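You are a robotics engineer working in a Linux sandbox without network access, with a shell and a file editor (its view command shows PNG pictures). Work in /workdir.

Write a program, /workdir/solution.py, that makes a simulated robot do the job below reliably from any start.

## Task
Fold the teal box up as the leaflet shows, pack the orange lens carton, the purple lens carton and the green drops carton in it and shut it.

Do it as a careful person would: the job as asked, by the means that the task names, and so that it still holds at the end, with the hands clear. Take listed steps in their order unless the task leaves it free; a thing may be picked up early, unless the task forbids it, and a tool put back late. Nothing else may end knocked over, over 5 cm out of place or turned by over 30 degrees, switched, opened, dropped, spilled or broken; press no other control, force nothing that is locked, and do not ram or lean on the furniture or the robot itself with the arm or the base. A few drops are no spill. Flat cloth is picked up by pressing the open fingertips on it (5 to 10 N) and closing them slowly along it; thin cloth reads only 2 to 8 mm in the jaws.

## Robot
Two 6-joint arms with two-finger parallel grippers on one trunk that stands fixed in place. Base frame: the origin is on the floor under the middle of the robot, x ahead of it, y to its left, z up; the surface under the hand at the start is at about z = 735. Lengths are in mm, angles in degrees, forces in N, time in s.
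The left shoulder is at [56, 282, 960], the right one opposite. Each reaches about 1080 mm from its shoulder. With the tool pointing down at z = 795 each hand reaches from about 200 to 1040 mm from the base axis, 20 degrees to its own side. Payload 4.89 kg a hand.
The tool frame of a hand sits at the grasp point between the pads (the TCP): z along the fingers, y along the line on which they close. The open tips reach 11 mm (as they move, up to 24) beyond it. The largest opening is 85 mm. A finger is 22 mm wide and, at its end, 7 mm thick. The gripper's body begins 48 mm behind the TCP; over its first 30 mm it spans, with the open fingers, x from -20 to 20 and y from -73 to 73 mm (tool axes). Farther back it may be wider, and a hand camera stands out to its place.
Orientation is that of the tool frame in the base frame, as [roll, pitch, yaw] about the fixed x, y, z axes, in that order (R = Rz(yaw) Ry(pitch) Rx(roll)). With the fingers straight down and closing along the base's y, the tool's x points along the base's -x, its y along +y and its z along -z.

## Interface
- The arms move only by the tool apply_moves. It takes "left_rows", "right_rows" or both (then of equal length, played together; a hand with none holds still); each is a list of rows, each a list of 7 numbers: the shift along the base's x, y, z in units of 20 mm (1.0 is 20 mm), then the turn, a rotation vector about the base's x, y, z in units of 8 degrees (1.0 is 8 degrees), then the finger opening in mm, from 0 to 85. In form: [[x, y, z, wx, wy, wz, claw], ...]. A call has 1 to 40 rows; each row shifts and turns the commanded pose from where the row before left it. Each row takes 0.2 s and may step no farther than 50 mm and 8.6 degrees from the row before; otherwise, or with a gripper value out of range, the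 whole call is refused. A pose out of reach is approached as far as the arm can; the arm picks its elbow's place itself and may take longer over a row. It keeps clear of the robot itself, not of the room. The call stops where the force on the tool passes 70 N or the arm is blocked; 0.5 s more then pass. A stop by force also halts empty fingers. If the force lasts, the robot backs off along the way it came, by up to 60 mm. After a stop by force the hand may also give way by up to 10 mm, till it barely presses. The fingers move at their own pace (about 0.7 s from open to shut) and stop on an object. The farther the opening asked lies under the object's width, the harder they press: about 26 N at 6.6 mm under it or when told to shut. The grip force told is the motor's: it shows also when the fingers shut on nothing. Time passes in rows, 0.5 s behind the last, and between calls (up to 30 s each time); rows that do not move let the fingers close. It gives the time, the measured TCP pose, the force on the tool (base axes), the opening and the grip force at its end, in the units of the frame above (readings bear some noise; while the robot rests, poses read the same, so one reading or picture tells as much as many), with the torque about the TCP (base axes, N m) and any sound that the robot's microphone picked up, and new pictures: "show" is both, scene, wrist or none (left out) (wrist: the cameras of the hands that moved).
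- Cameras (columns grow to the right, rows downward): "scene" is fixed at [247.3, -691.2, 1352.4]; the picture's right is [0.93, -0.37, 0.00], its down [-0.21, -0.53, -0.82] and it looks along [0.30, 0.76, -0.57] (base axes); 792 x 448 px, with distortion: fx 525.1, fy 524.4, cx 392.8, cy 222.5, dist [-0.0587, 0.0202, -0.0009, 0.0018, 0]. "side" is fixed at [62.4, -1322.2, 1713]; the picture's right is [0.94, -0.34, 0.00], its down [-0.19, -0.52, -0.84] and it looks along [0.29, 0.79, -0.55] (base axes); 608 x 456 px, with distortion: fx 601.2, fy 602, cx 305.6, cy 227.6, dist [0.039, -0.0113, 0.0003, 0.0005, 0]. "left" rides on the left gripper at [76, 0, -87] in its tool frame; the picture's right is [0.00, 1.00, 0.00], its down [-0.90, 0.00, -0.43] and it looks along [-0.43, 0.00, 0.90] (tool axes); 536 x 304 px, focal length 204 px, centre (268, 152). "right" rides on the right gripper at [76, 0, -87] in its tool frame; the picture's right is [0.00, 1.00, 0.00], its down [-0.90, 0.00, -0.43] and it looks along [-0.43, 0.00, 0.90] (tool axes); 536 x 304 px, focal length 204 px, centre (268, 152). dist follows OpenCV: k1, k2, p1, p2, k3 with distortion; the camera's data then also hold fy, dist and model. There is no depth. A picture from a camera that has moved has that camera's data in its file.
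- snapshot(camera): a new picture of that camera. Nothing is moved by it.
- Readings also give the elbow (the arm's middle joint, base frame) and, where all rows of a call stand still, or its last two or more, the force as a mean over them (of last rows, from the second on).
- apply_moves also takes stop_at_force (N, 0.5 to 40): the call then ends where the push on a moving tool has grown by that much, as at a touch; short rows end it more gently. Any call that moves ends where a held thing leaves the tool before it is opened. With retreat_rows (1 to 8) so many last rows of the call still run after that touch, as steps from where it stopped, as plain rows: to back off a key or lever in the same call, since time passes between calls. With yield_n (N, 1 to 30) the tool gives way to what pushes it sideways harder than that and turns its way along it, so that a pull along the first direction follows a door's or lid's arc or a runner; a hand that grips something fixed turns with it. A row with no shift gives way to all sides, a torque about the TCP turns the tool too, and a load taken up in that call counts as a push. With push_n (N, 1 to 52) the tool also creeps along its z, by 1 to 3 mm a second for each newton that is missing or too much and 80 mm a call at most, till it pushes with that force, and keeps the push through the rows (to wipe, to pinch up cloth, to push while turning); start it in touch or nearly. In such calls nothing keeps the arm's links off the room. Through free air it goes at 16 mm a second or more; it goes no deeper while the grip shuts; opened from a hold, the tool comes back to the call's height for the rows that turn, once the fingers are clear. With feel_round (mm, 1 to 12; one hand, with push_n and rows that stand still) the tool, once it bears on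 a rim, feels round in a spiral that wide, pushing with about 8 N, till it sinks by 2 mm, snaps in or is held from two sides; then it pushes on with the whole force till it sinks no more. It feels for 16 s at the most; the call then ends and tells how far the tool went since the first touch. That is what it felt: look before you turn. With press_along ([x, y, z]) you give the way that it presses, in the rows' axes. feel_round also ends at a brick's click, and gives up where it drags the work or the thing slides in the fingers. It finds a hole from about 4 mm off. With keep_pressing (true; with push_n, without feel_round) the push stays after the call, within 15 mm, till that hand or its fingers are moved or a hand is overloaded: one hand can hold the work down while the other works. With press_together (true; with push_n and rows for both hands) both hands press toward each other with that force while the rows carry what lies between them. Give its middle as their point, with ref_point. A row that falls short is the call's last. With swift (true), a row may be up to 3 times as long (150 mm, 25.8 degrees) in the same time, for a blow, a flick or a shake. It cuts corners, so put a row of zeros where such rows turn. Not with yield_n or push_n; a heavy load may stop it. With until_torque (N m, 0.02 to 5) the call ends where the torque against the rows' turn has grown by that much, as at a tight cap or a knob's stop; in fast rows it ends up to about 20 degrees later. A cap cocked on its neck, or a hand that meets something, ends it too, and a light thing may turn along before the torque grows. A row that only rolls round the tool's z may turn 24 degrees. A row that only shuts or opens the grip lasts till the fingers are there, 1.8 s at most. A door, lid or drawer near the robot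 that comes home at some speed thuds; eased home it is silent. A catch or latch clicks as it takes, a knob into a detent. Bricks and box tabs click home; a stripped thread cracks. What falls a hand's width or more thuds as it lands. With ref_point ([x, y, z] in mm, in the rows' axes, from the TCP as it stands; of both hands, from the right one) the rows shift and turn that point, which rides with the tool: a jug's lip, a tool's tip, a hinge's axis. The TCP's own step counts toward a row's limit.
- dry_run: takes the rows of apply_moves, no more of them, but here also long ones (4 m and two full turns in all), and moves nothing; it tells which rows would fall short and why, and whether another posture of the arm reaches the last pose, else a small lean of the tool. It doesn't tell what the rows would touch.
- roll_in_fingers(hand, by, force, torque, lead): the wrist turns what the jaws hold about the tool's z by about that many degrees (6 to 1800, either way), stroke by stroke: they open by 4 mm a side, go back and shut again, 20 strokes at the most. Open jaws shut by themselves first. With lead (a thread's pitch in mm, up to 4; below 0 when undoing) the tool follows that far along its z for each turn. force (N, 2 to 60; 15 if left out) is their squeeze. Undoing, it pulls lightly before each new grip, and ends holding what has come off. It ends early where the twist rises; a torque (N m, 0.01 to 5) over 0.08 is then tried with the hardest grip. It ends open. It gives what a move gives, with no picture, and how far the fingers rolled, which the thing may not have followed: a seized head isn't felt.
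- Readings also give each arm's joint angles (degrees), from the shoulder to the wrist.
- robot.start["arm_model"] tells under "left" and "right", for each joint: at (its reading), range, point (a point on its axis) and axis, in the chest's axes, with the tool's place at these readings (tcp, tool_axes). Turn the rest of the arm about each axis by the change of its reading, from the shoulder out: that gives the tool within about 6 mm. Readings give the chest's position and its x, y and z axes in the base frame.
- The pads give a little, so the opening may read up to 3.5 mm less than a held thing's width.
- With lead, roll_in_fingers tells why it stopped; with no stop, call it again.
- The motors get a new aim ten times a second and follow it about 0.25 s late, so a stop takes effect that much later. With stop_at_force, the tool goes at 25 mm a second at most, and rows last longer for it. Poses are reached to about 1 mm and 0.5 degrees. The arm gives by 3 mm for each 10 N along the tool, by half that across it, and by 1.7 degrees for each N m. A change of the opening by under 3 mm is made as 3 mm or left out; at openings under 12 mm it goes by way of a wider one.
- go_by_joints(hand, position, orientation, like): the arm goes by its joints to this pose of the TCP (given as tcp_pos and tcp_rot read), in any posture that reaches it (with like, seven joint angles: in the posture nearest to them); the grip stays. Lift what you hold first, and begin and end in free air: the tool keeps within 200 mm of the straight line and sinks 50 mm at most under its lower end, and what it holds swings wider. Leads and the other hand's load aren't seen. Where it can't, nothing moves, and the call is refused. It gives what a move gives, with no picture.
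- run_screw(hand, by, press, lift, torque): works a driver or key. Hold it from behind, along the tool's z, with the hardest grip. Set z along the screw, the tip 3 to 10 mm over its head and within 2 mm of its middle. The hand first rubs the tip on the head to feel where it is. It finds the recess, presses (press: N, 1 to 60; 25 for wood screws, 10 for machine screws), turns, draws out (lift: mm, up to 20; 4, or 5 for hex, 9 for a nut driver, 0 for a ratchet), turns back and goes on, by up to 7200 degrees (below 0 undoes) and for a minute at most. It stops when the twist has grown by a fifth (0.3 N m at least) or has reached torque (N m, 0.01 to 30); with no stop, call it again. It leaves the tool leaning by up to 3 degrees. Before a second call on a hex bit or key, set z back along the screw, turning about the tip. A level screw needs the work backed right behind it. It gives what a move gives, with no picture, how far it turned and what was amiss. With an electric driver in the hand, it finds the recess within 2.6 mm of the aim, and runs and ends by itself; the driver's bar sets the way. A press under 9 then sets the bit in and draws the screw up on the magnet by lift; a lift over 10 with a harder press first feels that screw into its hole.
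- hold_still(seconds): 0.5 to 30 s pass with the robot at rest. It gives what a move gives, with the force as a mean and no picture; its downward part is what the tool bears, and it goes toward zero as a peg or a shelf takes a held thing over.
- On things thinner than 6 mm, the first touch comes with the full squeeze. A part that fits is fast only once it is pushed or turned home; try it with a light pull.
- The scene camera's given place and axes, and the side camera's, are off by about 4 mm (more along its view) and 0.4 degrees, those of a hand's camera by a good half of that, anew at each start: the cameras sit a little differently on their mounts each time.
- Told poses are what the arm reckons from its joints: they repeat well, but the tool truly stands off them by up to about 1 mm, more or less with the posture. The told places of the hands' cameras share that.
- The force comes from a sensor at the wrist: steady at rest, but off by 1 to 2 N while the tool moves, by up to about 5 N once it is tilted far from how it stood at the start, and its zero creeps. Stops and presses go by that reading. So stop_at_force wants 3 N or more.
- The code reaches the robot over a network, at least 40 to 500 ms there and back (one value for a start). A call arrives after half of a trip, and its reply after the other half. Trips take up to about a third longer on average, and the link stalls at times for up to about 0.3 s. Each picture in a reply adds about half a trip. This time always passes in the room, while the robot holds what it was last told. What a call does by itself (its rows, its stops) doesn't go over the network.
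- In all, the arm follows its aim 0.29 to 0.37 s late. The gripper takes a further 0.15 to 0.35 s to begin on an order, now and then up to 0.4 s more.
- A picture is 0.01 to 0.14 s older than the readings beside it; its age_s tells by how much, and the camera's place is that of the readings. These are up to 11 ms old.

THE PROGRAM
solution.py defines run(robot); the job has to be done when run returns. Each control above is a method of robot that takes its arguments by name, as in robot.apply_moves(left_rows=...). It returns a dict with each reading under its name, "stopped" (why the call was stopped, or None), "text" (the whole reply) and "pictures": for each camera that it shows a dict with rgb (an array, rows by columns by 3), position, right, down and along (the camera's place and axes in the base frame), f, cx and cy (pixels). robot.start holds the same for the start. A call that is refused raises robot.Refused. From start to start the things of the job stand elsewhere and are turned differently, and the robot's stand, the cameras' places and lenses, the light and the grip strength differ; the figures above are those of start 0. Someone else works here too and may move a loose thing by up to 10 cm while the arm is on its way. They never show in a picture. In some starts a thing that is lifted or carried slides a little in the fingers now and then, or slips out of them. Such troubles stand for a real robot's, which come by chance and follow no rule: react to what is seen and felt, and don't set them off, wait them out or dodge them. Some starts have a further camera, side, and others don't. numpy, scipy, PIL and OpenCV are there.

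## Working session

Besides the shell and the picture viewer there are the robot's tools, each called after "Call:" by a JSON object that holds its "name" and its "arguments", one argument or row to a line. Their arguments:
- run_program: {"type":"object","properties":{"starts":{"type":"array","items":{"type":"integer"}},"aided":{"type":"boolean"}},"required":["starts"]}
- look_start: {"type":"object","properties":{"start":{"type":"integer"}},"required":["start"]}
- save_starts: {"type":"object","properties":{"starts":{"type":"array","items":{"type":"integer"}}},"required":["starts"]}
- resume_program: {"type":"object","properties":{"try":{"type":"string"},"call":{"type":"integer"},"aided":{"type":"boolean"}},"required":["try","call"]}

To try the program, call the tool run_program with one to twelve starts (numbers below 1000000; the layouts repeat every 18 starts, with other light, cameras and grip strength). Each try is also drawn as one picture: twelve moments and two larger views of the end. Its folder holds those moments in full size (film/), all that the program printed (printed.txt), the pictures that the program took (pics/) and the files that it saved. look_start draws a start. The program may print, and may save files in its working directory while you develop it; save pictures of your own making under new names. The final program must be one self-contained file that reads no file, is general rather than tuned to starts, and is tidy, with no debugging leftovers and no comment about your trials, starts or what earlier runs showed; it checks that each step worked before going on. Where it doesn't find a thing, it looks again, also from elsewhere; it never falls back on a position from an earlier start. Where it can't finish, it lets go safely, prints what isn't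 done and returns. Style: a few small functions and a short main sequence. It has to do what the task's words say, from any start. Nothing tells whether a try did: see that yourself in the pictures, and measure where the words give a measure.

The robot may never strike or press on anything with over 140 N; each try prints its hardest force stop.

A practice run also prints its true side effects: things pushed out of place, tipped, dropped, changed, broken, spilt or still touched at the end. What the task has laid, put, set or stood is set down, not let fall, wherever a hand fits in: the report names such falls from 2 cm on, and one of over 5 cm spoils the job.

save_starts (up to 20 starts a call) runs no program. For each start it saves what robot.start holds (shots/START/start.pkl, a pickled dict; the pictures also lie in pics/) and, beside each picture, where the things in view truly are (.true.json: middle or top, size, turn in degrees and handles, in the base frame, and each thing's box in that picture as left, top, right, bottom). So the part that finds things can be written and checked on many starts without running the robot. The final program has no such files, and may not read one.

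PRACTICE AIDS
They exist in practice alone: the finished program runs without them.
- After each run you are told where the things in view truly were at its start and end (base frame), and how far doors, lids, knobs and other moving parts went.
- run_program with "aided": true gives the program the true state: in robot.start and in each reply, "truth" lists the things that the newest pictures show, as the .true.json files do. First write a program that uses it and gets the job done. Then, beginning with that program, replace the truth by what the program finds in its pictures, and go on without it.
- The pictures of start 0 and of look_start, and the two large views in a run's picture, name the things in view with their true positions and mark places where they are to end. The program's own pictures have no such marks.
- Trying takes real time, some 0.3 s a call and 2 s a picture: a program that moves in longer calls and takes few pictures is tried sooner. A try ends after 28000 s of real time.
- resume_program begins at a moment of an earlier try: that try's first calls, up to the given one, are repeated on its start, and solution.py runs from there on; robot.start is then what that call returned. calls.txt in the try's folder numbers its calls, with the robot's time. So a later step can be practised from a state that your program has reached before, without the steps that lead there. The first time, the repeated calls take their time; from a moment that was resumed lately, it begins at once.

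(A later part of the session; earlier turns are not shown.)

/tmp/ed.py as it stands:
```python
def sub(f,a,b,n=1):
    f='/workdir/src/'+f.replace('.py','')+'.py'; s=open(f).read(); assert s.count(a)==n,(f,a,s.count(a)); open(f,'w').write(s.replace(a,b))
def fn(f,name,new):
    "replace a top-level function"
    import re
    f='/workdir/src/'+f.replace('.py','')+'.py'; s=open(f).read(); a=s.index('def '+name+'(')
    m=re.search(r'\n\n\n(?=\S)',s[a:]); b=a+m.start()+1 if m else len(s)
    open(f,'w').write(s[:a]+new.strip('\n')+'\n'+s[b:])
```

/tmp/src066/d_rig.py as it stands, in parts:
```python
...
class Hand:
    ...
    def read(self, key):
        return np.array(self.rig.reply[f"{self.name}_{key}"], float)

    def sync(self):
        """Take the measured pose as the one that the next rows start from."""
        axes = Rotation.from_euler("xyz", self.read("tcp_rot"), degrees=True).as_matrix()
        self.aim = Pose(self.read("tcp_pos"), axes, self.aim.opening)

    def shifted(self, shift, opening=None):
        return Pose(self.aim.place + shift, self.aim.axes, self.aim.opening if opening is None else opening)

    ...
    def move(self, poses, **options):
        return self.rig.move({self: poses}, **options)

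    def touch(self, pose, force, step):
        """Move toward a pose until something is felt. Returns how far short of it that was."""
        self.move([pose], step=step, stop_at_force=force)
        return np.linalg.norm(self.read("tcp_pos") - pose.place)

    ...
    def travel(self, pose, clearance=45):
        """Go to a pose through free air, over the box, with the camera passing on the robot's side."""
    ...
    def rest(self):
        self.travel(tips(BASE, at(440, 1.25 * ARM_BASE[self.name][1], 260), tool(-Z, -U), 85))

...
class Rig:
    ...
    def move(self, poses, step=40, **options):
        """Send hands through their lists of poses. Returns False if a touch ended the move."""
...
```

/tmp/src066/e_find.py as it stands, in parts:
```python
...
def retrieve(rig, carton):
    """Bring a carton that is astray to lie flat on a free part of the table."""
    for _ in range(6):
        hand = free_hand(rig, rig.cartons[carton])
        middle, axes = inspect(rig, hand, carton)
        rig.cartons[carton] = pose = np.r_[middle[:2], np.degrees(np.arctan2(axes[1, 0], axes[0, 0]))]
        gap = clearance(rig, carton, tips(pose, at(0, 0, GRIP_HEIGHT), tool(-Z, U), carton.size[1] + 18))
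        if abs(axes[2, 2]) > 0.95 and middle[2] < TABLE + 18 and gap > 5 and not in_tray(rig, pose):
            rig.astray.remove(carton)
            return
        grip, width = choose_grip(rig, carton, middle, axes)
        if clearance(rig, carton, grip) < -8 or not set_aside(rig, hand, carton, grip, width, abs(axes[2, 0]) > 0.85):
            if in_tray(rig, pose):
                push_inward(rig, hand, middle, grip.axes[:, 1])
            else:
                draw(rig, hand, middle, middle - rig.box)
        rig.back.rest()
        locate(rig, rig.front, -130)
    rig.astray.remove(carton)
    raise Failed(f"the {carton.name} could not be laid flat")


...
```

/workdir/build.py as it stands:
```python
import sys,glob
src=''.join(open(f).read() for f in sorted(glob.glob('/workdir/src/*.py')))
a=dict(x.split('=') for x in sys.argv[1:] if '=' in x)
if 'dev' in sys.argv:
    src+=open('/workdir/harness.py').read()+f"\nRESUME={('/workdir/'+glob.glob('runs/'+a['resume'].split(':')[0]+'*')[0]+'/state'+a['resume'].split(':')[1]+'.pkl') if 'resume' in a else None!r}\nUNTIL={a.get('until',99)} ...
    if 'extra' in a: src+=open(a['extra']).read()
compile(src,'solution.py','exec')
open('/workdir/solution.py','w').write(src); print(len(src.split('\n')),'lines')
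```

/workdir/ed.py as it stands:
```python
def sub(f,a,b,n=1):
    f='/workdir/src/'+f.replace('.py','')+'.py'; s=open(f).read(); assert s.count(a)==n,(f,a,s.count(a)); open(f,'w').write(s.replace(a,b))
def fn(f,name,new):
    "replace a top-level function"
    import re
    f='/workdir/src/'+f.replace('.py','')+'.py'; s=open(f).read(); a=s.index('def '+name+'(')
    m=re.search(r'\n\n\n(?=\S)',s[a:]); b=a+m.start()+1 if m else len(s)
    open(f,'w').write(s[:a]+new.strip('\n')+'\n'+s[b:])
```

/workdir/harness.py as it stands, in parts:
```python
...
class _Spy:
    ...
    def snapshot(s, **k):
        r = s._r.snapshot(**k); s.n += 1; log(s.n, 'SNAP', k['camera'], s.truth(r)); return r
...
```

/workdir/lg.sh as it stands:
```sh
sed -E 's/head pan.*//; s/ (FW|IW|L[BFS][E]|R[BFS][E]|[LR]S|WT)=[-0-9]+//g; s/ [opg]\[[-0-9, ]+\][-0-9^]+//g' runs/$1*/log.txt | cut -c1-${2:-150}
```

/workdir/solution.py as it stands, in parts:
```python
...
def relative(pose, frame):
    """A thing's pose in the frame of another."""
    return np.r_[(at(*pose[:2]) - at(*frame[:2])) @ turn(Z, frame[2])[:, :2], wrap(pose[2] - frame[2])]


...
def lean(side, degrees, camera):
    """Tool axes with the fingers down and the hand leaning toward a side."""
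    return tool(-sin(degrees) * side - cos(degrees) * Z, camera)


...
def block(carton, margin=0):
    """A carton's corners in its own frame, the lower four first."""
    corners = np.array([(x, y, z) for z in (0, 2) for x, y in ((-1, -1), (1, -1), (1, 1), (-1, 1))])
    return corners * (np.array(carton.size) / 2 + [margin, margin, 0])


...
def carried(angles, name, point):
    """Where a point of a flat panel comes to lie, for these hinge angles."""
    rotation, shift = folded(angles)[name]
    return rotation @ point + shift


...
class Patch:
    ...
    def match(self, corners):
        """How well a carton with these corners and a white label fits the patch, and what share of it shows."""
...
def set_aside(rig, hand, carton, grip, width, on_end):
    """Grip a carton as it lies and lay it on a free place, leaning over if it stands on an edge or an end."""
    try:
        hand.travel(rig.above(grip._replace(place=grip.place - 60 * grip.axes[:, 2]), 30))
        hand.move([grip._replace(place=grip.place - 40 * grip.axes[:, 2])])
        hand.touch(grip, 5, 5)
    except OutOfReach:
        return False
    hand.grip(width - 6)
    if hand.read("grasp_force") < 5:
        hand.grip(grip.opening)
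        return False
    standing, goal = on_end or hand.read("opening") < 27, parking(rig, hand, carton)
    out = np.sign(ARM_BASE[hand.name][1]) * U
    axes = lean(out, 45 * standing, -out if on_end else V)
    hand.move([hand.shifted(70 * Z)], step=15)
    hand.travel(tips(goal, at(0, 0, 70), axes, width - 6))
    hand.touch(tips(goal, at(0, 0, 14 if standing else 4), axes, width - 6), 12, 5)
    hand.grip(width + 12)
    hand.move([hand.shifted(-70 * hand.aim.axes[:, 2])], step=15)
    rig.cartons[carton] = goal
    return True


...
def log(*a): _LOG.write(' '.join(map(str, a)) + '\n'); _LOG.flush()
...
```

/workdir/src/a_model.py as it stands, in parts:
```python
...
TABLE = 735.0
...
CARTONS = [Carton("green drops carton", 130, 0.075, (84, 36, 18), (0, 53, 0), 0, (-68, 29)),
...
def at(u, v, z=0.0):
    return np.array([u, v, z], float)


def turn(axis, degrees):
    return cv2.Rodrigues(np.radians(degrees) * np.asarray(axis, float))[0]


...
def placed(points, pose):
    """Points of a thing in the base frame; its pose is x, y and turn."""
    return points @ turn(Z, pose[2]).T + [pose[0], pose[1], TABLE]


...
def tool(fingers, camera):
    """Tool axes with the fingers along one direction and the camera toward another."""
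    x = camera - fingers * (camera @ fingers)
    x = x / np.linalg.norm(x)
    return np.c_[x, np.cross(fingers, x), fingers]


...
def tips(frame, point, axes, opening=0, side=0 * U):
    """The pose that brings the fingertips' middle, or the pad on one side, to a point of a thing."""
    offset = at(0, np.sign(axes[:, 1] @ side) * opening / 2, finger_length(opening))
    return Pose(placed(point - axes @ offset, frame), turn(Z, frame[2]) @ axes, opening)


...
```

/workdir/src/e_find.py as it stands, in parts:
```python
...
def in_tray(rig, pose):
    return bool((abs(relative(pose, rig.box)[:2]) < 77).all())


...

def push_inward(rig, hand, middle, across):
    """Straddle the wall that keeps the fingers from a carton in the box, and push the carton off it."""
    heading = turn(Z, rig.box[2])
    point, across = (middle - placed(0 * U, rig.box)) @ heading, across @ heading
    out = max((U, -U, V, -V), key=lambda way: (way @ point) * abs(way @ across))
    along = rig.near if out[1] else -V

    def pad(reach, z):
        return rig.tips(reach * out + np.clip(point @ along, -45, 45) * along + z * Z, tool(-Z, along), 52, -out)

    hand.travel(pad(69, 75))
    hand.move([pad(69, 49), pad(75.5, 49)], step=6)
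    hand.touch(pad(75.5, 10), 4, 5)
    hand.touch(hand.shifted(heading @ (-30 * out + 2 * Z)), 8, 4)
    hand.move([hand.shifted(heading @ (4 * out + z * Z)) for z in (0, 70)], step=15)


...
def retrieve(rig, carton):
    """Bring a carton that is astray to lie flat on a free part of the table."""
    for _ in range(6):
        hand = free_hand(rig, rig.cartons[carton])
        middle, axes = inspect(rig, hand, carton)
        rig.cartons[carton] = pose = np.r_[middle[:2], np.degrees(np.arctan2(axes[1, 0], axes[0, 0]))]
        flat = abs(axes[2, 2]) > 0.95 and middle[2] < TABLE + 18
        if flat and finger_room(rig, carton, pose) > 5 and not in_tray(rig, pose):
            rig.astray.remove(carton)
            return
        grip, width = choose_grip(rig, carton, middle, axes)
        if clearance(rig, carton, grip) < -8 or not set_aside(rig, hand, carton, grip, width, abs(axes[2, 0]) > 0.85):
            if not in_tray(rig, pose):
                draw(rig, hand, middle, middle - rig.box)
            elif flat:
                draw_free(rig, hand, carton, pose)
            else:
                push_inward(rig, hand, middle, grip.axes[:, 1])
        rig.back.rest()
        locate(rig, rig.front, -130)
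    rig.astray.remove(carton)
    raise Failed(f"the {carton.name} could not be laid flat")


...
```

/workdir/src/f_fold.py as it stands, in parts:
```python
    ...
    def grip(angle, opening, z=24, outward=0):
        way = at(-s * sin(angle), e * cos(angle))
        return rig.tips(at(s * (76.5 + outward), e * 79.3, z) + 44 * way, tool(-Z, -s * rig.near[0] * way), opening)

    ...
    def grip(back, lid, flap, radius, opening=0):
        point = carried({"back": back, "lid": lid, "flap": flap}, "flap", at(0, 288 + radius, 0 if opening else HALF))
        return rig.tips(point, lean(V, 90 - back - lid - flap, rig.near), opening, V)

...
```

```bash
cd /workdir; bash lg.sh 068 170 | head -70; grep -E '^ +>' runs/068_start74/log.txt | sed -E 's/ [A-Z]+=[-0-9]+//g' | head -14
```

```text
===== 12 begin state 354
355 t1005 survey:654 l[210.3 272.2 354.9] F[ 0.9 -0.2 -0.1] g85.2 e0.4 | r[ 210.7 -232.   354.6] F[-0.1  0.4 -0.3] g84.8 e0.3 
356 t1008 survey:656 l[-27.5 271.5 341.1] F[1.4 0.9 0.3] g85.2 e0.7 | r[ -28.6 -231.6  341.4] F[ 0.3  0.6 -0.1] g84.8 e0.8 
357 SNAP left [468.0, -22.0, 736.0] 0.0 BW=25 LLW=92 LF=56 RLW=91
358 SNAP right [468.0, -22.0, 736.0] 0.0 BW=25 LLW=92 LF=56 RLW=91
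359 t1011 survey:656 l[210.9 271.2 352.5] F[ 0.3  0.1 -0.9] g85.2 e0.7 | r[ 209.7 -232.   352.9] F[-0.1  0.6 -0.3] g84.8 e0.5 
360 SNAP left [468.0, -22.0, 736.0] 0.0 LLW=92 LF=56 RLW=91
361 SNAP right [468.0, -22.0, 736.0] 0.0 LLW=92 LF=56 RLW=91
      fit_box [470.2 -24.5   0.4] q0.62  8.3s
362 t1028 travel<rest:566 l[-26.5 549.8 260.7] F[ 0.8 -0.7 -0.9] g85.2 e0.7 
363 t1031 travel<inspect:913 r[  8.4 -84.7 105.7] F[ 0.9  0.1 -0.3] g84.8 e0.8 
364 SNAP right [468.0, -22.0, 736.0] 0.0 BW=25 RLW=91
365 t1034 travel<inspect:913 r[ 53.7 -26.3 105.8] F[0.6 0.8 0.3] g84.8 e0.7 
366 SNAP right [468.0, -22.0, 736.0] 0.0 BW=25 RLW=91
367 t1036 travel<inspect:913 r[  8.9  34.6 106.1] F[0.8 0.5 0.2] g84.8 e0.3 
368 SNAP right [468.0, -22.0, 736.0] 0.0 BW=25 RLW=91
      find_tilted [456.  -44.1 746.5] yaw -97 tilt 1 pitch 0 12.6s
      choose_grip [455.8 -44.1 762.1] fingers [   1.6   -0.2 -100. ] w44 clear -1.5 0.1s
369 t1053 travel<set_aside:849 r[-14.4 -19.2  67.9] F[0.  0.3 0. ] g54.0 e1.0 
370 t1054 set_aside:850 r[-15.1 -19.8  46.8] F[-0.1  0.4  0.4] g54.0 e0.7 
371 t1057 touch<set_aside:851 r[-14.5 -19.6  21.5] F[-0.4  0.7  0.7] g54.0 e14.2 TOUCH
372 t1059 grip<set_aside:854 r[-14.8 -19.4  21.3] F[-2.1  0.1  6.8] g38.8 e2.3 
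373 t1062 grip<set_aside:856 r[-14.9 -19.5  24.3] F[-0.2  0.5 -0.6] g54.0 e2.8 
374 t1066 travel<draw:874 r[-14.7 -18.8  96.9] F[-1.3 -0.3 -0.7] g0.0/18 e3.2 
375 t1070 touch<draw:875 r[-14.5 -19.1  25.5] F[-1.6 -0.1  0.4] g0.0/18 e17.5 TOUCH
          > [468.0, -22.0, 736.0] 0.0 BW=25
376 t1073 draw:876 r[-17.6 -18.6  25.5] F[-0.2 -2.   4.7] g0.0/18 e0.8 
          > [467.0, -22.0, 736.0] 0.0 BW=26
377 t1075 travel<rest:566 l[-27.  549.8 260.1] F[ 0.7  0.1 -1.1] g85.2 e0.2 
378 t1080 travel<locate:689 r[ -0.9 -54.4 149.9] F[-0.2  0.3 -0.5] g84.8 e2.7 
379 SNAP right [466.0, -22.0, 736.0] 0.0 BW=26 RLW=91
      fit_box [467.1 -20.9   0. ] q0.67  2.5s
380 t1085 travel<rest:566 l[-27.2 546.1 260.1] F[ 0.2 -0.  -0.4] g85.2 e0.2 
381 t1090 travel<inspect:913 r[ 12.5 -83.5 106.6] F[0.3 0.5 0.2] g84.8 e0.7 
382 SNAP right [466.0, -22.0, 736.0] 0.0 BW=26 RLW=91
383 t1092 travel<inspect:913 r[ 57.  -23.2 105.6] F[0.9 0.4 0. ] g84.8 e0.5 
384 SNAP right [466.0, -22.0, 736.0] 0.0 BW=26 RLW=91
385 t1094 travel<inspect:913 r[ 12.   36.6 106.7] F[ 1.2  0.3 -0.4] g84.8 e0.6 
386 SNAP right [466.0, -22.0, 736.0] 0.0 BW=26 RLW=91
      find_tilted [457.1 -44.  746.7] yaw -97 tilt 2 pitch 0 14.6s
      choose_grip [454.3 -63.8 762.4] fingers [   2.7   -0.3 -100. ] w44 clear -0.4 0.2s
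387 t1114 travel<set_aside:849 r[-13.5 -42.8  67.3] F[-0.4  0.3  0.1] g54.0 e0.5 
388 t1115 set_aside:850 r[-13.6 -42.7  47.6] F[-0.1  0.2  0.1] g54.0 e0.3 
389 t1117 touch<set_aside:851 r[-12.9 -43.1  20.9] F[-0.6  0.5  0.5] g54.0 e13.3 TOUCH
390 t1119 grip<set_aside:854 r[-12.8 -42.9  21. ] F[-1.7 -0.7  6.9] g38.8 e2.6 
391 t1122 grip<set_aside:856 r[-13.  -43.   24.5] F[-0.3  0.4 -0.2] g54.0 e3.6 
392 t1127 travel<draw:874 r[ -9.9 -22.6  96.5] F[-1.6 -0.3 -1. ] g0.0/12 e3.5 
393 t1131 touch<draw:875 r[ -9.3 -22.5  25.5] F[-1.1 -0.2  0.6] g0.0/12 e17.5 TOUCH
          > [467.0, -21.0, 736.0] 0.0 BW=26
394 t1134 draw:876 r[-16.7 -22.1  25.8] F[ 1.  -2.   7.4] g0.0/12 e0.8 
          > [465.0, -21.0, 736.0] 0.0 BW=27
395 t1136 travel<rest:566 l[-26.7 545.8 260.4] F[0.4 0.7 0.3] g85.2 e0.5 
396 t1141 travel<locate:689 r[ -1.5 -54.5 150.3] F[-0.1  0.3 -0.8] g85.2 e2.8 
397 SNAP right [465.0, -21.0, 736.0] 0.0 BW=27 RLW=91
      fit_box [465.1 -20.3  -0.2] q0.64  2.6s
398 t1146 travel<rest:566 l[-27.9 545.7 259.2] F[ 0.6 -0.1  0. ] g85.2 e1.1 
399 t1150 travel<inspect:913 r[ 14.8 -83.4 106.1] F[1.  0.7 0. ] g85.2 e0.7 
400 SNAP right [465.0, -21.0, 736.0] 0.0 BW=27 RLW=91
401 t1153 travel<inspect:913 r[ 60.5 -23.3 107.2] F[ 0.5  0.2 -0.3] g85.2 e1.0 
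402 SNAP right [465.0, -21.0, 736.0] 0.0 BW=27 RLW=91
403 t1156 travel<inspect:913 r[ 15.2  36.2 105.3] F[1.3 0.3 0.1] g85.2 e1.0 
404 SNAP right [465.0, -21.0, 736.0] 0.0 BW=27 RLW=91
      find_tilted [456.6 -43.3 746.8] yaw -96 tilt 1 pitch 1 11.5s
      choose_grip [456.4 -43.3 762.4] fingers [   1.8   -0.2 -100. ] w44 clear -1.9 0.2s
405 t1172 travel<set_aside:849 r[ -9.4 -23.1  67.7] F[-0.1  0.3  0.1] g54.4 e0.2 
406 t1173 set_aside:850 r[ -9.5 -22.6  48.2] F[-0.4  0.3  0.3] g54.4 e0.7 
407 t1175 touch<set_aside:851 r[ -8.3 -23.3  21.2] F[0.1 0.6 0.8] g54.4 e13.6 TOUCH
408 t1177 grip<set_aside:854 r[ -8.7 -22.9  21.2] F[-2.6 -0.5  8. ] g37.6/3 e2.8 
409 t1180 grip<set_aside:856 r[ -9.1 -23.   24.6] F[-0.   0.4 -0.9] g54.4 e3.5 
410 t1184 travel<draw:874 r[ -7.3 -22.9  96.3] F[-1.3 -0.1 -0.4] g0.0/18 e3.9 
          > [468.0, -22.0, 736.0] 0.0 o[509, -39, 747]89 p[457, -46, 747]-97 g[467, 31, 747]-180
          > [467.0, -22.0, 736.0] 0.0 o[508, -39, 747]89 p[455, -45, 747]-97 g[466, 31, 747]-180
          > [467.0, -21.0, 736.0] 0.0 o[508, -39, 747]88 p[458, -45, 747]-96 g[467, 31, 747]-180
          > [465.0, -21.0, 736.0] 0.0 o[506, -39, 747]87 p[455, -45, 749]-96^5 g[464, 32, 747]-180
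          > [465.0, -21.0, 736.0] 0.0 o[506, -39, 747]87 p[459, -44, 747]-94 g[465, 32, 747]-180
          > [463.0, -21.0, 736.0] 0.0 o[504, -39, 747]87 p[455, -44, 751]-94^10 g[463, 32, 747]-180
          > [464.0, -21.0, 736.0] 0.0 o[505, -38, 747]86 p[460, -44, 747]-94 g[463, 32, 747]-180
          > [462.0, -20.0, 736.0] 0.0 o[503, -38, 747]86 p[456, -43, 751]-94^11 g[462, 33, 747]-180
          > [464.0, -20.0, 736.0] 0.0 o[505, -37, 747]86 p[461, -43, 747]-94 g[463, 33, 747]-180
          > [462.0, -20.0, 736.0] 0.0 o[503, -37, 747]86 p[454, -42, 754]-94^20 g[462, 33, 747]180
          > [461.0, -19.0, 736.0] 0.0 o[503, -37, 747]86 p[458, -42, 747]-94 g[461, 33, 747]180
          > [459.0, -19.0, 736.0] 0.0 o[501, -37, 747]86 p[453, -42, 752]-94^13 g[459, 34, 747]180
          > [459.0, -19.0, 736.0] 0.0 o[500, -36, 747]86 p[456, -41, 747]-94 g[459, 34, 747]180
          > [455.0, -18.0, 736.0] -1.0 o[497, -36, 747]86 p[451, -41, 750]-94^7 g[455, 34, 747]179
```

```bash
cd /workdir; python3 - <<'E'
exec(open('/workdir/ed.py').read())
import shutil; shutil.copy('/tmp/src066/e_find.py','src/e_find.py')
fn('e_find','push_inward','''def work_free(rig, hand, middle, across, flat):
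    """Straddle the wall beside a carton in the box, and shift the carton so that the fingers fit in round it.

    One that is near the wall is pushed off it. One that lies against another carton is drawn toward
    the wall by a fingertip on its top, while the other finger holds against the wall from outside."""
    heading = turn(Z, rig.box[2])
    point, across = (middle - placed(0 * U, rig.box)) @ heading, across @ heading
    out = max((U, -U, V, -V), key=lambda way: (way @ point) * abs(way @ across))
    along = rig.near if out[1] else -V

    def pad(reach, z, opening=52, side=-out):
        return rig.tips(reach * out + np.clip(point @ along, -45, 45) * along + z * Z, tool(-Z, along), opening, side)

    if flat and out @ point < 18:
        hand.travel(pad(82, 75, 85, out))
        z = 8 + hand.touch(pad(82, 10, 85, out), 4, 5)
        hand.move([pad(78, z, opening, out) for opening in np.repeat(np.arange(82, 57 + out @ point, -3), 4)])
    else:
        hand.travel(pad(69, 75))
        hand.move([pad(69, 49), pad(75.5, 49)], step=6)
        hand.touch(pad(75.5, 10), 4, 5)
        hand.touch(hand.shifted(heading @ (-30 * out + 2 * Z)), 8, 4)
    hand.move([hand.shifted(heading @ (4 * out + z * Z)) for z in (4, 70)], step=15)
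''')
sub('e_find','''        if abs(axes[2, 2]) > 0.95 and middle[2] < TABLE + 18 and gap > 5 and not in_tray(rig, pose):
''','''        flat = abs(axes[2, 2]) > 0.95 and middle[2] < TABLE + 18
        if flat and gap > 5 and not in_tray(rig, pose):
''')
sub('e_find','push_inward(rig, hand, middle, grip.axes[:, 1])','work_free(rig, hand, middle, grip.axes[:, 1], flat)')
E
cat > dev7.py <<'E'

LIMIT = 1150
G_, O_, P_ = CARTONS
def _inbox(rig, u, v, yaw): return np.r_[placed(at(u, v), rig.box)[:2], rig.box[2] + yaw]
def _begin(rig):
    for h in rig.hands.values():
        h.aim = h.aim._replace(opening=85); h.sync()
    rig.box = np.array([468.5, -22, 0.2])
    rig.cartons = {G_: _inbox(rig, 0, 53, 0), O_: _inbox(rig, 41, -16, 90), P_: _inbox(rig, -19, -16, 90)}
    rig.astray = {P_}
    rig.back.rest()
    retrieve(rig, P_)
_sa = set_aside
def set_aside(*a):
    if _sa(*a):
        a[0].robot.snapshot(camera='right'); raise RuntimeError('set aside: fine')
    return False
STEPS = STEPS[:12] + [('begin', _begin)]
E
python3 build.py dev resume=067_start74:354 extra=dev7.py; awk 'length>120' src/*.py
```

```text
1465 lines
```

Call:
{"name": "resume_program", "arguments": {
  "try": "067_start74",
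  "call": 354,
  "aided": true
}}

```text
start 74: the program ran to its end; ended at 1099 s after 38 calls; force stops 0; side effects: none; picture: runs/069_start74/film.png
truly, at the start (base frame, mm): teal box middle [452.0, 145.0, 736.0], turned 1.0 degrees; orange lens carton middle [559.0, -322.0, 744.0], turned 42.0 degrees; teal box inside top [452.0, 146.0, 738.0], turned 1.0 degrees; purple lens carton middle [389.0, -286.0, 744.0], turned -69.0 degrees; green drops carton middle [567.0, -116.0, 744.0], turned -111.0 degrees; teal box right front ear middle [557.0, 38.0, 736.0], turned to -0.0 degrees (shut 90.0, open 0.0); teal box right side middle [556.0, 146.0, 736.0], turned to -0.0 degrees (shut 90.0, open 0.0); teal box front wall middle [454.0, 36.0, 736.0], turned to -0.0 degrees (shut 90.0, open 0.0); teal box wall top middle [454.0, 6.0, 736.0], turned to -0.0 degrees (shut 90.0, open 0.0); box leaflet middle [813.0, 43.0, 868.0], turned -85.0 degrees; teal box inner wall middle [454.0, -23.0, 736.0], turned to -0.0 degrees (shut 90.0, open 0.0); teal box right back ear middle [554.0, 253.0, 736.0], turned to 0.0 degrees (shut 90.0, open 0.0); teal box back wall middle [451.0, 253.0, 736.0], turned to -0.0 degrees (shut 90.0, open 0.0); teal box left front ear middle [351.0, 36.0, 736.0], turned to -0.0 degrees (shut 90.0, open 0.0); teal box left side middle [349.0, 144.0, 736.0], turned to -0.0 degrees (shut 90.0, open 0.0); teal box left back ear middle [348.0, 251.0, 736.0], turned to 0.0 degrees (shut 90.0, open 0.0)
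truly, at the end (base frame, mm): teal box middle [468.0, -22.0, 736.0], turned 0.0 degrees; orange lens carton middle [509.0, -38.0, 747.0], turned 90.0 degrees; purple lens carton middle [468.0, -213.0, 744.0], turned -179.0 degrees; green drops carton middle [467.0, 31.0, 747.0], turned -180.0 degrees; teal box wall top middle [468.0, -100.0, 789.0], turned to 92.3 degrees (shut 90.0, open 0.0); teal box front wall middle [468.0, -103.0, 763.0], turned to 89.5 degrees (shut 90.0, open 0.0); teal box inner wall middle [468.0, -96.0, 763.0], turned to 87.0 degrees (shut 90.0, open 0.0); teal box lid flap middle [467.0, 251.0, 845.0], turned to 56.2 degrees (shut 90.0, open 0.0); teal box right side middle [545.0, -21.0, 763.0], turned to 89.5 degrees (shut 90.0, open 0.0); teal box left side middle [391.0, -22.0, 763.0], turned to 89.5 degrees (shut 90.0, open 0.0); teal box left lid wing middle [396.0, 172.0, 811.0], turned to 92.0 degrees (shut 90.0, open 0.0); teal box lid middle [467.0, 178.0, 791.0], turned to -1.1 degrees (shut 90.0, open 0.0); teal box right lid wing middle [539.0, 172.0, 811.0], turned to 91.2 degrees (shut 90.0, open 0.0); teal box right back ear middle [515.0, 58.0, 763.0], turned to 87.6 degrees (shut 90.0, open 0.0)
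truly, parts that move: teal box right front ear turns from 90 (shut) to 0 (open) degrees: -0 at the start, -0 to -0 on the way, -0 at the end; teal box right side turns from 90 (shut) to 0 (open) degrees: -0 at the start, -0 to 89.5 on the way, 89.5 at the end; teal box front wall turns from 90 (shut) to 0 (open) degrees: -0 at the start, -0 to 89.5 on the way, 89.5 at the end; teal box wall top turns from 90 (shut) to 0 (open) degrees: -0 at the start, -0 to 92.3 on the way, 92.3 at the end; teal box inner wall turns from 90 (shut) to 0 (open) degrees: -0 at the start, -0 to 87 on the way, 87 at the end; teal box right back ear turns from 90 (shut) to 0 (open) degrees: 0 at the start, 0 to 87.6 on the way, 87.6 at the end; teal box back wall turns from 90 (shut) to 0 (open) degrees: -0 at the start, -0 to 25.6 on the way, 25.6 at the end; teal box left front ear turns from 90 (shut) to 0 (open) degrees: -0 at the start, -0 to 89.6 on the way, 89.6 at the end
EXCEPTION ); raise RuntimeError('set aside: fine')
                                         ^^^^^^^^^^^^^^^^^^^^^^^^^^^^^^^^^^^^^
RuntimeError: set aside: fine
```

```bash
cd /workdir; sed -E 's/ [A-Z]+=[-0-9]+//g; s/head pan.*//' runs/069*/log.txt | cut -c1-170 | head -70
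```

```text
===== 12 begin state 354
355 t1008 travel<rest:566 l[-27.  546.7 259.7] F[ 0.6 -0.1  0.5] g85.2 e0.7 
356 t1010 travel<rest:566 l[-26.3 547.7 259.8] F[0.6 0.9 0.6] g85.2 e0.7 
357 t1013 travel<inspect:910 r[  3.4 -75.8 106. ] F[1.  0.8 0.5] g84.8 e0.6 
358 SNAP right [468.0, -22.0, 736.0] 0.0 o[510, -39, 747]89 p[454, -46, 747]-97 g[467, 31, 747]-180
359 t1016 travel<inspect:910 r[ 49.6 -16.3 106.4] F[0.8 0.6 0.2] g84.8 e0.6 
360 SNAP right [468.0, -22.0, 736.0] 0.0 o[510, -39, 747]89 p[454, -46, 747]-97 g[467, 31, 747]-180
361 t1018 travel<inspect:910 r[  4.2  44.3 105.9] F[1.1 0.8 0. ] g84.8 e0.5 
362 SNAP right [468.0, -22.0, 736.0] 0.0 o[510, -39, 747]89 p[454, -46, 747]-97 g[467, 31, 747]-180
      find_tilted [456.1 -44.4 746.9] yaw -97 tilt 1 pitch 1 5.7s
      choose_grip [453.5 -64.2 762.7] fingers [   1.7   -0.2 -100. ] w44 clear -1.6 0.1s
363 t1029 travel<set_aside:849 r[-16.1 -42.9  68. ] F[-0.1  0.3 -0.1] g54.0 e0.9 
364 t1030 set_aside:850 r[-15.6 -41.9  48. ] F[0.  0.5 0.4] g54.0 e0.2 
365 t1032 touch<set_aside:851 r[-15.  -41.6  21. ] F[-1.   0.5  1.1] g54.0 e13.1 TOUCH
366 t1034 grip<set_aside:854 r[-15.  -41.3  21.2] F[-2.3  0.1  5.6] g39.6/4 e2.6 
367 t1037 grip<set_aside:856 r[-15.2 -41.4  23.4] F[-0.4  0.4 -0.2] g54.0 e2.4 
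368 t1039 travel<work_free:893 r[-39.2 -23.   72.1] F[0.  0.6 0.4] g84.8 e2.9 
369 t1042 touch<work_free:894 r[-39.2 -22.7  22. ] F[-0.3  0.2  0.2] g85.2 e11.9 TOUCH
370 t1047 work_free:895 r[-42.7 -22.3  21.7] F[0.9 1.  3.4] g71.2 e1.5 
371 t1049 work_free:901 r[-47.4 -22.8  89.8] F[-0.3  0.3 -0.4] g70.4 e0.8 
372 t1051 travel<rest:566 l[-26.6 547.5 260. ] F[0.  0.2 0. ] g85.2 e0.4 
373 t1053 travel<locate:689 r[  0.1 -53.9 152.6] F[-0.1  0.6 -0.2] g85.2 e0.2 
374 SNAP right [468.0, -22.0, 736.0] 0.0 o[510, -39, 747]89 p[448, -46, 747]-94 g[468, 31, 747]-180
      fit_box [468.9 -21.2   0.1] q0.69  1.6s
375 t1057 travel<rest:566 l[-28.8 545.7 260. ] F[ 0.6  0.2 -0.4] g85.2 e0.8 
376 t1062 travel<inspect:910 r[ 10.1 -83.4 107.3] F[0.6 0.7 0. ] g85.2 e1.2 
377 SNAP right [468.0, -22.0, 736.0] 0.0 o[510, -39, 747]89 p[448, -46, 747]-94 g[468, 31, 747]-180
378 t1064 travel<inspect:910 r[ 54.9 -22.6 105.6] F[0.7 0.3 0.1] g85.2 e1.0 
379 SNAP right [468.0, -22.0, 736.0] 0.0 o[510, -39, 747]89 p[448, -46, 747]-94 g[468, 31, 747]-180
380 t1067 travel<inspect:910 r[ 10.7  36.3 106.6] F[ 1.3  0.6 -0.2] g85.2 e0.7 
381 SNAP right [468.0, -22.0, 736.0] 0.0 o[510, -39, 747]89 p[448, -46, 747]-94 g[468, 31, 747]-180
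      find_tilted [449.7 -44.5 745.6] yaw -94 tilt 2 pitch 0 5.8s
      choose_grip [450.2 -44.5 761.6] fingers [  -3.1    0.2 -100. ] w44 clear 0.7 0.1s
382 t1078 travel<set_aside:849 r[-18.4 -23.1  66.5] F[0.  0.8 0.2] g54.0 e1.0 
383 t1079 set_aside:850 r[-17.3 -23.5  46.4] F[-0.3  0.6  0.1] g54.0 e1.0 
384 t1081 touch<set_aside:851 r[-17.8 -23.1  17.1] F[-0.4  0.5  1.4] g54.4 e10.4 TOUCH
385 t1083 grip<set_aside:854 r[-18.6 -23.4  16.6] F[-0.8 -0.1  5.1] g43.6/12 e1.6 
      choose_parking [ 490. -385.   90.] 0.0s
386 t1085 set_aside:861 r[-18.8 -23.3  85.3] F[-0.1  0.4 -0.5] g43.6/12 e1.0 
387 t1089 travel<set_aside:862 r[   8.6 -254.7   74.4] F[-0.6  1.3 -0.3] g38.0 e109.8 LEFT
388 t1091 travel<set_aside:862 r[  19.9 -364.    69.9] F[ 0.2  1.  -0.1] g38.0 e0.7 
389 t1095 touch<set_aside:863 r[  21.8 -363.9    4.7] F[-0.1  0.4  0.5] g38.0 e1.4 
390 t1097 grip<set_aside:864 r[  21.8 -363.9    7.5] F[-0.2  0.3  0.2] g56.0 e1.3 
391 t1099 set_aside:865 r[  22.  -364.2   78. ] F[-0.6  0.5 -0.6] g56.0 e1.8 
392 SNAP right [468.0, -22.0, 736.0] 0.0 o[509, -38, 747]90 p[468, -213, 744]-179 g[467, 31, 747]-180
Traceback (most recent call last):
  File "solution.py", line 1439, in run
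    if not attempt(rig, *step): print('Not done:', step[0]); return
           ~~~~~~~^^^^^^^^^^^^
  File "solution.py", line 1341, in attempt
    step(rig, *arguments)
    ~~~~^^^^^^^^^^^^^^^^^
  File "solution.py", line 1458, in _begin
    retrieve(rig, P_)
    ~~~~~~~~^^^^^^^^^
  File "solution.py", line 925, in retrieve
    if clearance(rig, carton, grip) < -8 or not set_aside(rig, hand, carton, grip, width, abs(axes[2, 0]) > 0.85):
                                                ~~~~~~~~~^^^^^^^^^^^^^^^^^^^^^^^^^^^^^^^^^^^^^^^^^^^^^^^^^^^^^^^^
  File "solution.py", line 1462, in set_aside
    a[0].robot.snapshot(camera='right'); raise RuntimeError('set aside: fine')
                                         ^^^^^^^^^^^^^^^^^^^^^^^^^^^^^^^^^^^^^
RuntimeError: set aside: fine

### EXCEPTION ); raise RuntimeError('set aside: fine')
                                         ^^^^^^^^^^^^^^^^^^^^^^^^^^^^^^^^^^^^^
RuntimeError: set aside: fine
```

```bash
cd /workdir; python3 - <<'E'
exec(open('/workdir/ed.py').read())
sub('e_find','''        hand.touch(grip, 5, 5)
    except OutOfReach:
''','''        if hand.touch(grip, 5, 5) > 4:    # a finger may only have brushed an edge
            hand.touch(grip, 5, 5)
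    except OutOfReach:
''')
E
python3 build.py; awk 'length>120' solution.py; python3 -m pyflakes solution.py 2>&1 | head; diff <(cat /tmp/src066/*.py) solution.py; rm -rf /tmp/src070; cp -r src /tmp/src070; python3 - <<'E'
from solution import *
axes=lean(-V,40,U)
for a in range(90,4,-17): print(a, carried({"floor": a}, "floor", at(0, -72, 56)).round())
E
```

```text
1357 lines
python3.13: No module named pyflakes
37,38c37,38
<            Carton("orange lens carton", 24, 0.35, (92, 44, 19), (12, -16, 90), 42, (13, -72)),
<            Carton("purple lens carton", 268, 0.1, (92, 44, 19), (-19, -16, 90), -19, (-68, -72))]
---
>            Carton("orange lens carton", 24, 0.35, (92, 44, 19), (12, -16, 90), 42, (13, -69)),
>            Carton("purple lens carton", 268, 0.1, (92, 44, 19), (-19, -16, 90), -19, (-68, -69))]
466,468c466,469
<     ahead = turn(Z, yaw) @ V
<     needed = np.array([u * U + v * ahead for u in range(-150, 201, 25) for v in range(-240, 381, 20)])
<     cost = np.maximum(0, 30 - room_at(room, places + needed)).reshape(len(places), 15, -1).max(2).sum(1)
---
>     ahead, lines = turn(Z, yaw) @ V, np.arange(-150, 201, 25)
>     needed = np.array([u * U + v * ahead for u in lines for v in range(-240, 381, 20)])
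>     weights = np.where(lines <= 150, 5, 1)    # the fingertips need table under them; the rest is room for the hands
>     cost = np.maximum(0, 30 - room_at(room, places + needed)).reshape(len(places), len(lines), -1).max(2) @ weights
850c851,852
<         hand.touch(grip, 5, 5)
---
>         if hand.touch(grip, 5, 5) > 4:    # a finger may only have brushed an edge
>             hand.touch(grip, 5, 5)
878,879c880,884
< def push_inward(rig, hand, middle, across):
<     """Straddle the wall that keeps the fingers from a carton in the box, and push the carton off it."""
---
> def work_free(rig, hand, middle, across, flat):
>     """Straddle the wall beside a carton in the box, and shift the carton so that the fingers fit in round it.
> 
>     One that is near the wall is pushed off it. One that lies against another carton is drawn toward
>     the wall by a fingertip on its top, while the other finger holds against the wall from outside."""
885,886c890,891
<     def pad(reach, z):
<         return rig.tips(reach * out + np.clip(point @ along, -45, 45) * along + z * Z, tool(-Z, along), 52, -out)
---
>     def pad(reach, z, opening=52, side=-out):
>         return rig.tips(reach * out + np.clip(point @ along, -45, 45) * along + z * Z, tool(-Z, along), opening, side)
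888,892c893,902
<     hand.travel(pad(69, 75))
<     hand.move([pad(69, 49), pad(75.5, 49)], step=6)
<     hand.touch(pad(75.5, 10), 4, 5)
<     hand.touch(hand.shifted(heading @ (-30 * out + 2 * Z)), 8, 4)
<     hand.move([hand.shifted(heading @ (4 * out + z * Z)) for z in (0, 70)], step=15)
---
>     if flat and out @ point < 18:
>         hand.travel(pad(82, 75, 85, out))
>         z = 8 + hand.touch(pad(82, 10, 85, out), 4, 5)
>         hand.move([pad(78, z, opening, out) for opening in np.repeat(np.arange(82, 57 + out @ point, -3), 4)])
>     else:
>         hand.travel(pad(69, 75))
>         hand.move([pad(69, 49), pad(75.5, 49)], step=6)
>         hand.touch(pad(75.5, 10), 4, 5)
>         hand.touch(hand.shifted(heading @ (-30 * out + 2 * Z)), 8, 4)
>     hand.move([hand.shifted(heading @ (4 * out + z * Z)) for z in (4, 70)], step=15)
911c921,922
<         if abs(axes[2, 2]) > 0.95 and middle[2] < TABLE + 18 and gap > 5 and not in_tray(rig, pose):
---
>         flat = abs(axes[2, 2]) > 0.95 and middle[2] < TABLE + 18
>         if flat and gap > 5 and not in_tray(rig, pose):
917c928
<                 push_inward(rig, hand, middle, grip.axes[:, 1])
---
>                 work_free(rig, hand, middle, grip.axes[:, 1], flat)
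1187c1198
<     """Hold the lid flat on the table while a part of it is folded. The tray rears up meanwhile."""
---
>     """Hold the lid flat on the table while a part of it is folded. The tray rears up, and is tipped back after."""
1190a1202
>     tip_back = [rig.tips(carried({"floor": a}, "floor", at(0, -72, 56)), axes) for a in range(90, 4, -5)]
1202c1214
<         hand.move(arc[-2::-1])
---
>         hand.move(arc[-2::-1] + tip_back)
90 [  0. 136. 154.]
73 [  0.  89. 164.]
56 [  0.  41. 159.]
39 [  0.  -3. 140.]
22 [  0. -40. 109.]
5 [  0. -67.  69.]
```

```bash
cd /workdir; python3 - <<'E'
import re,numpy as np
from solution import *
for s in (17,3,4,8,13,2):
    L=open(f'runs/063_start{s}/log.txt').read().split('===== 13')[0].split('\n')
    k=max(i for i,l in enumerate(L) if 'fit_box' in l)
    num=lambda l:np.array(re.search(r'\[(.*?)\]',l).group(1).split(),float)
    box=num(L[k]); out=[]
    for l in L[k:]:
        m=re.match(r' +carton ([op]) ',l)
        if m and float(l.split()[-1])>0.45:
            out.append((m.group(1),placed(block(CARTONS[1]),relative(num(l),box))[:,1].min().round(1).item()))
    print(s,out)
E
```

```text
17 [('o', -62.8), ('o', -62.5), ('p', -60.9), ('p', -60.7)]
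3 [('o', -62.9), ('o', -62.9), ('p', -61.8), ('p', -62.7)]
4 [('o', -63.0), ('o', -62.8), ('p', -61.9), ('p', -62.3)]
8 [('o', -61.5), ('o', -61.4), ('p', -61.3), ('p', -62.1)]
13 [('o', -63.9), ('o', -63.8), ('p', -62.8), ('p', -62.6)]
2 [('o', -63.7), ('o', -63.5), ('p', -61.2), ('p', -61.5)]
```

Call:
{"name": "run_program", "arguments": {
  "starts": [125,143,161,108,110,111,112,113,116,119,123,124],
  "aided": false
}}

```text
start 125: the program ran to its end; ended at 1161 s after 394 calls; force stops 0; side effects: none; picture: runs/070_start125/film.png
truly, at the start (base frame, mm): teal box middle [743.0, 220.0, 736.0], turned -174.0 degrees; orange lens carton middle [625.0, -198.0, 744.0], turned 32.0 degrees; teal box inside top [743.0, 218.0, 738.0], turned -174.0 degrees; purple lens carton middle [807.0, -258.0, 744.0], turned -165.0 degrees; green drops carton middle [599.0, -75.0, 744.0], turned -170.0 degrees; teal box front wall middle [732.0, 328.0, 736.0], turned to -0.0 degrees (shut 90.0, open 0.0); teal box right side middle [641.0, 209.0, 736.0], turned to -0.0 degrees (shut 90.0, open 0.0); teal box right front ear middle [629.0, 316.0, 736.0], turned to -0.0 degrees (shut 90.0, open 0.0); teal box wall top middle [729.0, 358.0, 736.0], turned to -0.0 degrees (shut 90.0, open 0.0); teal box inner wall middle [726.0, 387.0, 736.0], turned to -0.0 degrees (shut 90.0, open 0.0); teal box left side middle [846.0, 231.0, 736.0], turned to -0.0 degrees (shut 90.0, open 0.0); teal box left front ear middle [834.0, 338.0, 736.0], turned to -0.0 degrees (shut 90.0, open 0.0); teal box back wall middle [755.0, 112.0, 736.0], turned to -0.0 degrees (shut 90.0, open 0.0); teal box right back ear middle [652.0, 102.0, 736.0], turned to 0.0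 degrees (shut 90.0, open 0.0); teal box left back ear middle [857.0, 124.0, 736.0], turned to 0.0 degrees (shut 90.0, open 0.0); teal box lid middle [765.0, 10.0, 736.0], turned to 0.0 degrees (shut 90.0, open 0.0)
truly, at the end (base frame, mm): teal box middle [742.0, 121.0, 736.0], turned -179.0 degrees; orange lens carton middle [700.0, 136.0, 747.0], turned 90.0 degrees; teal box inside top [742.0, 119.0, 738.0], turned -179.0 degrees; purple lens carton middle [761.0, 138.0, 747.0], turned 92.0 degrees; green drops carton middle [743.0, 68.0, 747.0], turned -179.0 degrees; teal box wall top middle [741.0, 199.0, 790.0], turned to 88.6 degrees (shut 90.0, open 0.0); teal box right front ear middle [693.0, 198.0, 763.0], turned to 89.6 degrees (shut 90.0, open 0.0); teal box front wall middle [741.0, 203.0, 763.0], turned to 89.5 degrees (shut 90.0, open 0.0); teal box lid flap middle [741.0, 191.0, 766.0], turned to 86.7 degrees (shut 90.0, open 0.0); teal box inner wall middle [741.0, 196.0, 763.0], turned to 90.6 degrees (shut 90.0, open 0.0); teal box right lid wing middle [671.0, 115.0, 768.0], turned to 90.8 degrees (shut 90.0, open 0.0); teal box right side middle [666.0, 119.0, 763.0], turned to 89.4 degrees (shut 90.0, open 0.0); teal box lid middle [742.0, 114.0, 788.0], turned to 93.1 degrees (shut 90.0, open 0.0); teal box left front ear middle [788.0, 200.0, 763.0], turned to 89.6 degrees (shut 90.0, open 0.0); teal box right back ear middle [696.0, 41.0, 763.0], turned to 89.5 degrees (shut 90.0, open 0.0); teal box left lid wing middle [814.0, 118.0, 768.0], turned to 90.5 degrees (shut 90.0, open 0.0)
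truly, parts that move: teal box front wall turns from 90 (shut) to 0 (open) degrees: -0 at the start, -0 to 90.5 on the way, 89.5 at the end; teal box right side turns from 90 (shut) to 0 (open) degrees: -0 at the start, -0 to 143 on the way, 89.4 at the end; teal box right front ear turns from 90 (shut) to 0 (open) degrees: -0 at the start, -18.2 to 150.8 on the way, 89.6 at the end; teal box wall top turns from 90 (shut) to 0 (open) degrees: -0 at the start, -0.4 to 89.9 on the way, 88.6 at the end; teal box inner wall turns from 90 (shut) to 0 (open) degrees: -0 at the start, -0 to 123.9 on the way, 90.6 at the end; teal box left side turns from 90 (shut) to 0 (open) degrees: -0 at the start, -0 to 144.8 on the way, 89.9 at the end; teal box left front ear turns from 90 (shut) to 0 (open) degrees: -0 at the start, -23.4 to 150.8 on the way, 89.6 at the end; teal box back wall turns from 90 (shut) to 0 (open) degrees: -0 at the start, -0.9 to 90.5 on the way, 87.7 at the end
The box is folded, packed and shut.

start 143: the program ran to its end; ended at 1136 s after 376 calls; force stops 0; side effects: none; picture: runs/070_start143/film.png
truly, at the start (base frame, mm): teal box middle [743.0, 220.0, 736.0], turned -174.0 degrees; orange lens carton middle [625.0, -198.0, 744.0], turned 32.0 degrees; teal box inside top [743.0, 218.0, 738.0], turned -174.0 degrees; purple lens carton middle [807.0, -258.0, 744.0], turned -165.0 degrees; green drops carton middle [599.0, -75.0, 744.0], turned -170.0 degrees; teal box right side middle [641.0, 209.0, 736.0], turned to -0.0 degrees (shut 90.0, open 0.0); teal box right front ear middle [629.0, 316.0, 736.0], turned to -0.0 degrees (shut 90.0, open 0.0); teal box right back ear middle [652.0, 102.0, 736.0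], turned to 0.0 degrees (shut 90.0, open 0.0); teal box lid flap middle [776.0, -88.0, 736.0], turned to 0.0 degrees (shut 90.0, open 0.0); teal box front wall middle [732.0, 328.0, 736.0], turned to -0.0 degrees (shut 90.0, open 0.0); teal box wall top middle [729.0, 358.0, 736.0], turned to -0.0 degrees (shut 90.0, open 0.0); teal box right lid wing middle [674.0, -3.0, 736.0], turned to 0.0 degrees (shut 90.0, open 0.0); teal box inner wall middle [726.0, 387.0, 736.0], turned to -0.0 degrees (shut 90.0, open 0.0); teal box back wall middle [755.0, 112.0, 736.0], turned to -0.0 degrees (shut 90.0, open 0.0); teal box lid middle [765.0, 10.0, 736.0], turned to 0.0 degrees (shut 90.0, open 0.0); teal box left front ear middle [834.0, 338.0, 736.0], turned to -0.0 degrees (shut 90.0, open 0.0)
truly, at the end (base frame, mm): teal box middle [729.0, 97.0, 736.0], turned -179.0 degrees; teal box inside top [729.0, 95.0, 738.0], turned -179.0 degrees; purple lens carton middle [747.0, 114.0, 747.0], turned 91.0 degrees; teal box wall top middle [727.0, 175.0, 790.0], turned to 88.9 degrees (shut 90.0, open 0.0); teal box right front ear middle [680.0, 174.0, 763.0], turned to 89.6 degrees (shut 90.0, open 0.0); teal box front wall middle [727.0, 179.0, 763.0], turned to 89.5 degrees (shut 90.0, open 0.0); teal box lid flap middle [728.0, 167.0, 766.0], turned to 86.7 degrees (shut 90.0, open 0.0); teal box inner wall middle [727.0, 171.0, 763.0], turned to 90.4 degrees (shut 90.0, open 0.0); teal box right lid wing middle [657.0, 91.0, 768.0], turned to 90.1 degrees (shut 90.0, open 0.0); teal box right side middle [653.0, 95.0, 763.0], turned to 89.4 degrees (shut 90.0, open 0.0); teal box lid middle [729.0, 90.0, 789.0], turned to 93.0 degrees (shut 90.0, open 0.0);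 teal box left front ear middle [775.0, 176.0, 763.0], turned to 89.6 degrees (shut 90.0, open 0.0); teal box left lid wing middle [801.0, 94.0, 768.0], turned to 90.7 degrees (shut 90.0, open 0.0); teal box right back ear middle [684.0, 17.0, 763.0], turned to 89.5 degrees (shut 90.0, open 0.0); teal box left side middle [806.0, 99.0, 763.0], turned to 89.7 degrees (shut 90.0, open 0.0); teal box back wall middle [731.0, 14.0, 763.0], turned to 87.7 degrees (shut 90.0, open 0.0)
truly, parts that move: teal box right side turns from 90 (shut) to 0 (open) degrees: -0 at the start, -0 to 145.4 on the way, 89.4 at the end; teal box right front ear turns from 90 (shut) to 0 (open) degrees: -0 at the start, -25.1 to 150.6 on the way, 89.6 at the end; teal box right back ear turns from 90 (shut) to 0 (open) degrees: 0 at the start, -25.1 to 150.8 on the way, 89.5 at the end; teal box lid flap turns from 90 (shut) to 0 (open) degrees: 0 at the start, -10.2 to 101.1 on the way, 86.7 at the end; teal box front wall turns from 90 (shut) to 0 (open) degrees: -0 at the start, -0 to 90.5 on the way, 89.5 at the end; teal box wall top turns from 90 (shut) to 0 (open) degrees: -0 at the start, -0.1 to 90.1 on the way, 88.9 at the end; teal box right lid wing turns from 90 (shut) to 0 (open) degrees: 0 at the start, 0 to 154.2 on the way, 90.1 at the end; teal box inner wall turns from 90 (shut) to 0 (open) degrees: -0 at the start, -0 to 125 on the way, 90.4 at the end
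The box is folded, packed and shut.

start 161: the program ran to its end; ended at 1112 s after 375 calls; force stops 0; side effects: none; picture: runs/070_start161/film.png
truly, at the start (base frame, mm): teal box middle [743.0, 220.0, 736.0], turned -174.0 degrees; orange lens carton middle [625.0, -198.0, 744.0], turned 32.0 degrees; teal box inside top [743.0, 218.0, 738.0], turned -174.0 degrees; purple lens carton middle [807.0, -258.0, 744.0], turned -165.0 degrees; green drops carton middle [599.0, -75.0, 744.0], turned -170.0 degrees; teal box lid flap middle [776.0, -88.0, 736.0], turned to 0.0 degrees (shut 90.0, open 0.0); teal box right side middle [641.0, 209.0, 736.0], turned to -0.0 degrees (shut 90.0, open 0.0); teal box right lid wing middle [674.0, -3.0, 736.0], turned to 0.0 degrees (shut 90.0, open 0.0); teal box right back ear middle [652.0, 102.0, 736.0], turned to 0.0 degrees (shut 90.0, open 0.0); teal box right front ear middle [629.0, 316.0, 736.0], turned to -0.0 degrees (shut 90.0, open 0.0); teal box lid middle [765.0, 10.0, 736.0], turned to 0.0 degrees (shut 90.0, open 0.0); teal box back wall middle [755.0, 112.0, 736.0], turned to -0.0 degrees (shut 90.0, open 0.0); teal box front wall middle [732.0, 328.0, 736.0], turned to -0.0 degrees (shut 90.0, open 0.0); teal box wall top middle [729.0, 358.0, 736.0], turned to -0.0 degrees (shut 90.0, open 0.0); teal box left lid wing middle [858.0, 16.0, 736.0], turned to 0.0 degrees (shut 90.0, open 0.0); teal box inner wall middle [726.0, 387.0, 736.0], turned to -0.0 degrees (shut 90.0, open 0.0)
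truly, at the end (base frame, mm): teal box middle [725.0, 107.0, 736.0], turned -178.0 degrees; orange lens carton middle [681.0, 125.0, 747.0], turned 91.0 degrees; teal box inside top [725.0, 105.0, 738.0], turned -178.0 degrees; purple lens carton middle [744.0, 122.0, 747.0], turned 91.0 degrees; green drops carton middle [726.0, 54.0, 747.0], turned -178.0 degrees; teal box wall top middle [723.0, 185.0, 789.0], turned to 93.0 degrees (shut 90.0, open 0.0); teal box right front ear middle [676.0, 184.0, 763.0], turned to 89.6 degrees (shut 90.0, open 0.0); teal box front wall middle [723.0, 189.0, 763.0], turned to 89.5 degrees (shut 90.0, open 0.0); teal box lid flap middle [723.0, 177.0, 767.0], turned to 87.0 degrees (shut 90.0, open 0.0); teal box inner wall middle [723.0, 181.0, 763.0], turned to 86.2 degrees (shut 90.0, open 0.0); teal box right lid wing middle [653.0, 101.0, 768.0], turned to 90.8 degrees (shut 90.0, open 0.0); teal box right side middle [648.0, 105.0, 763.0], turned to 89.6 degrees (shut 90.0, open 0.0); teal box lid middle [725.0, 100.0, 789.0], turned to 92.7 degrees (shut 90.0, open 0.0); teal box left front ear middle [770.0, 186.0, 763.0], turned to 89.6 degrees (shut 90.0, open 0.0); teal box left lid wing middle [797.0, 105.0, 768.0], turned to 90.1 degrees (shut 90.0, open 0.0); teal box right back ear middle [680.0, 27.0, 763.0], turned to 89.5 degrees (shut 90.0, open 0.0)
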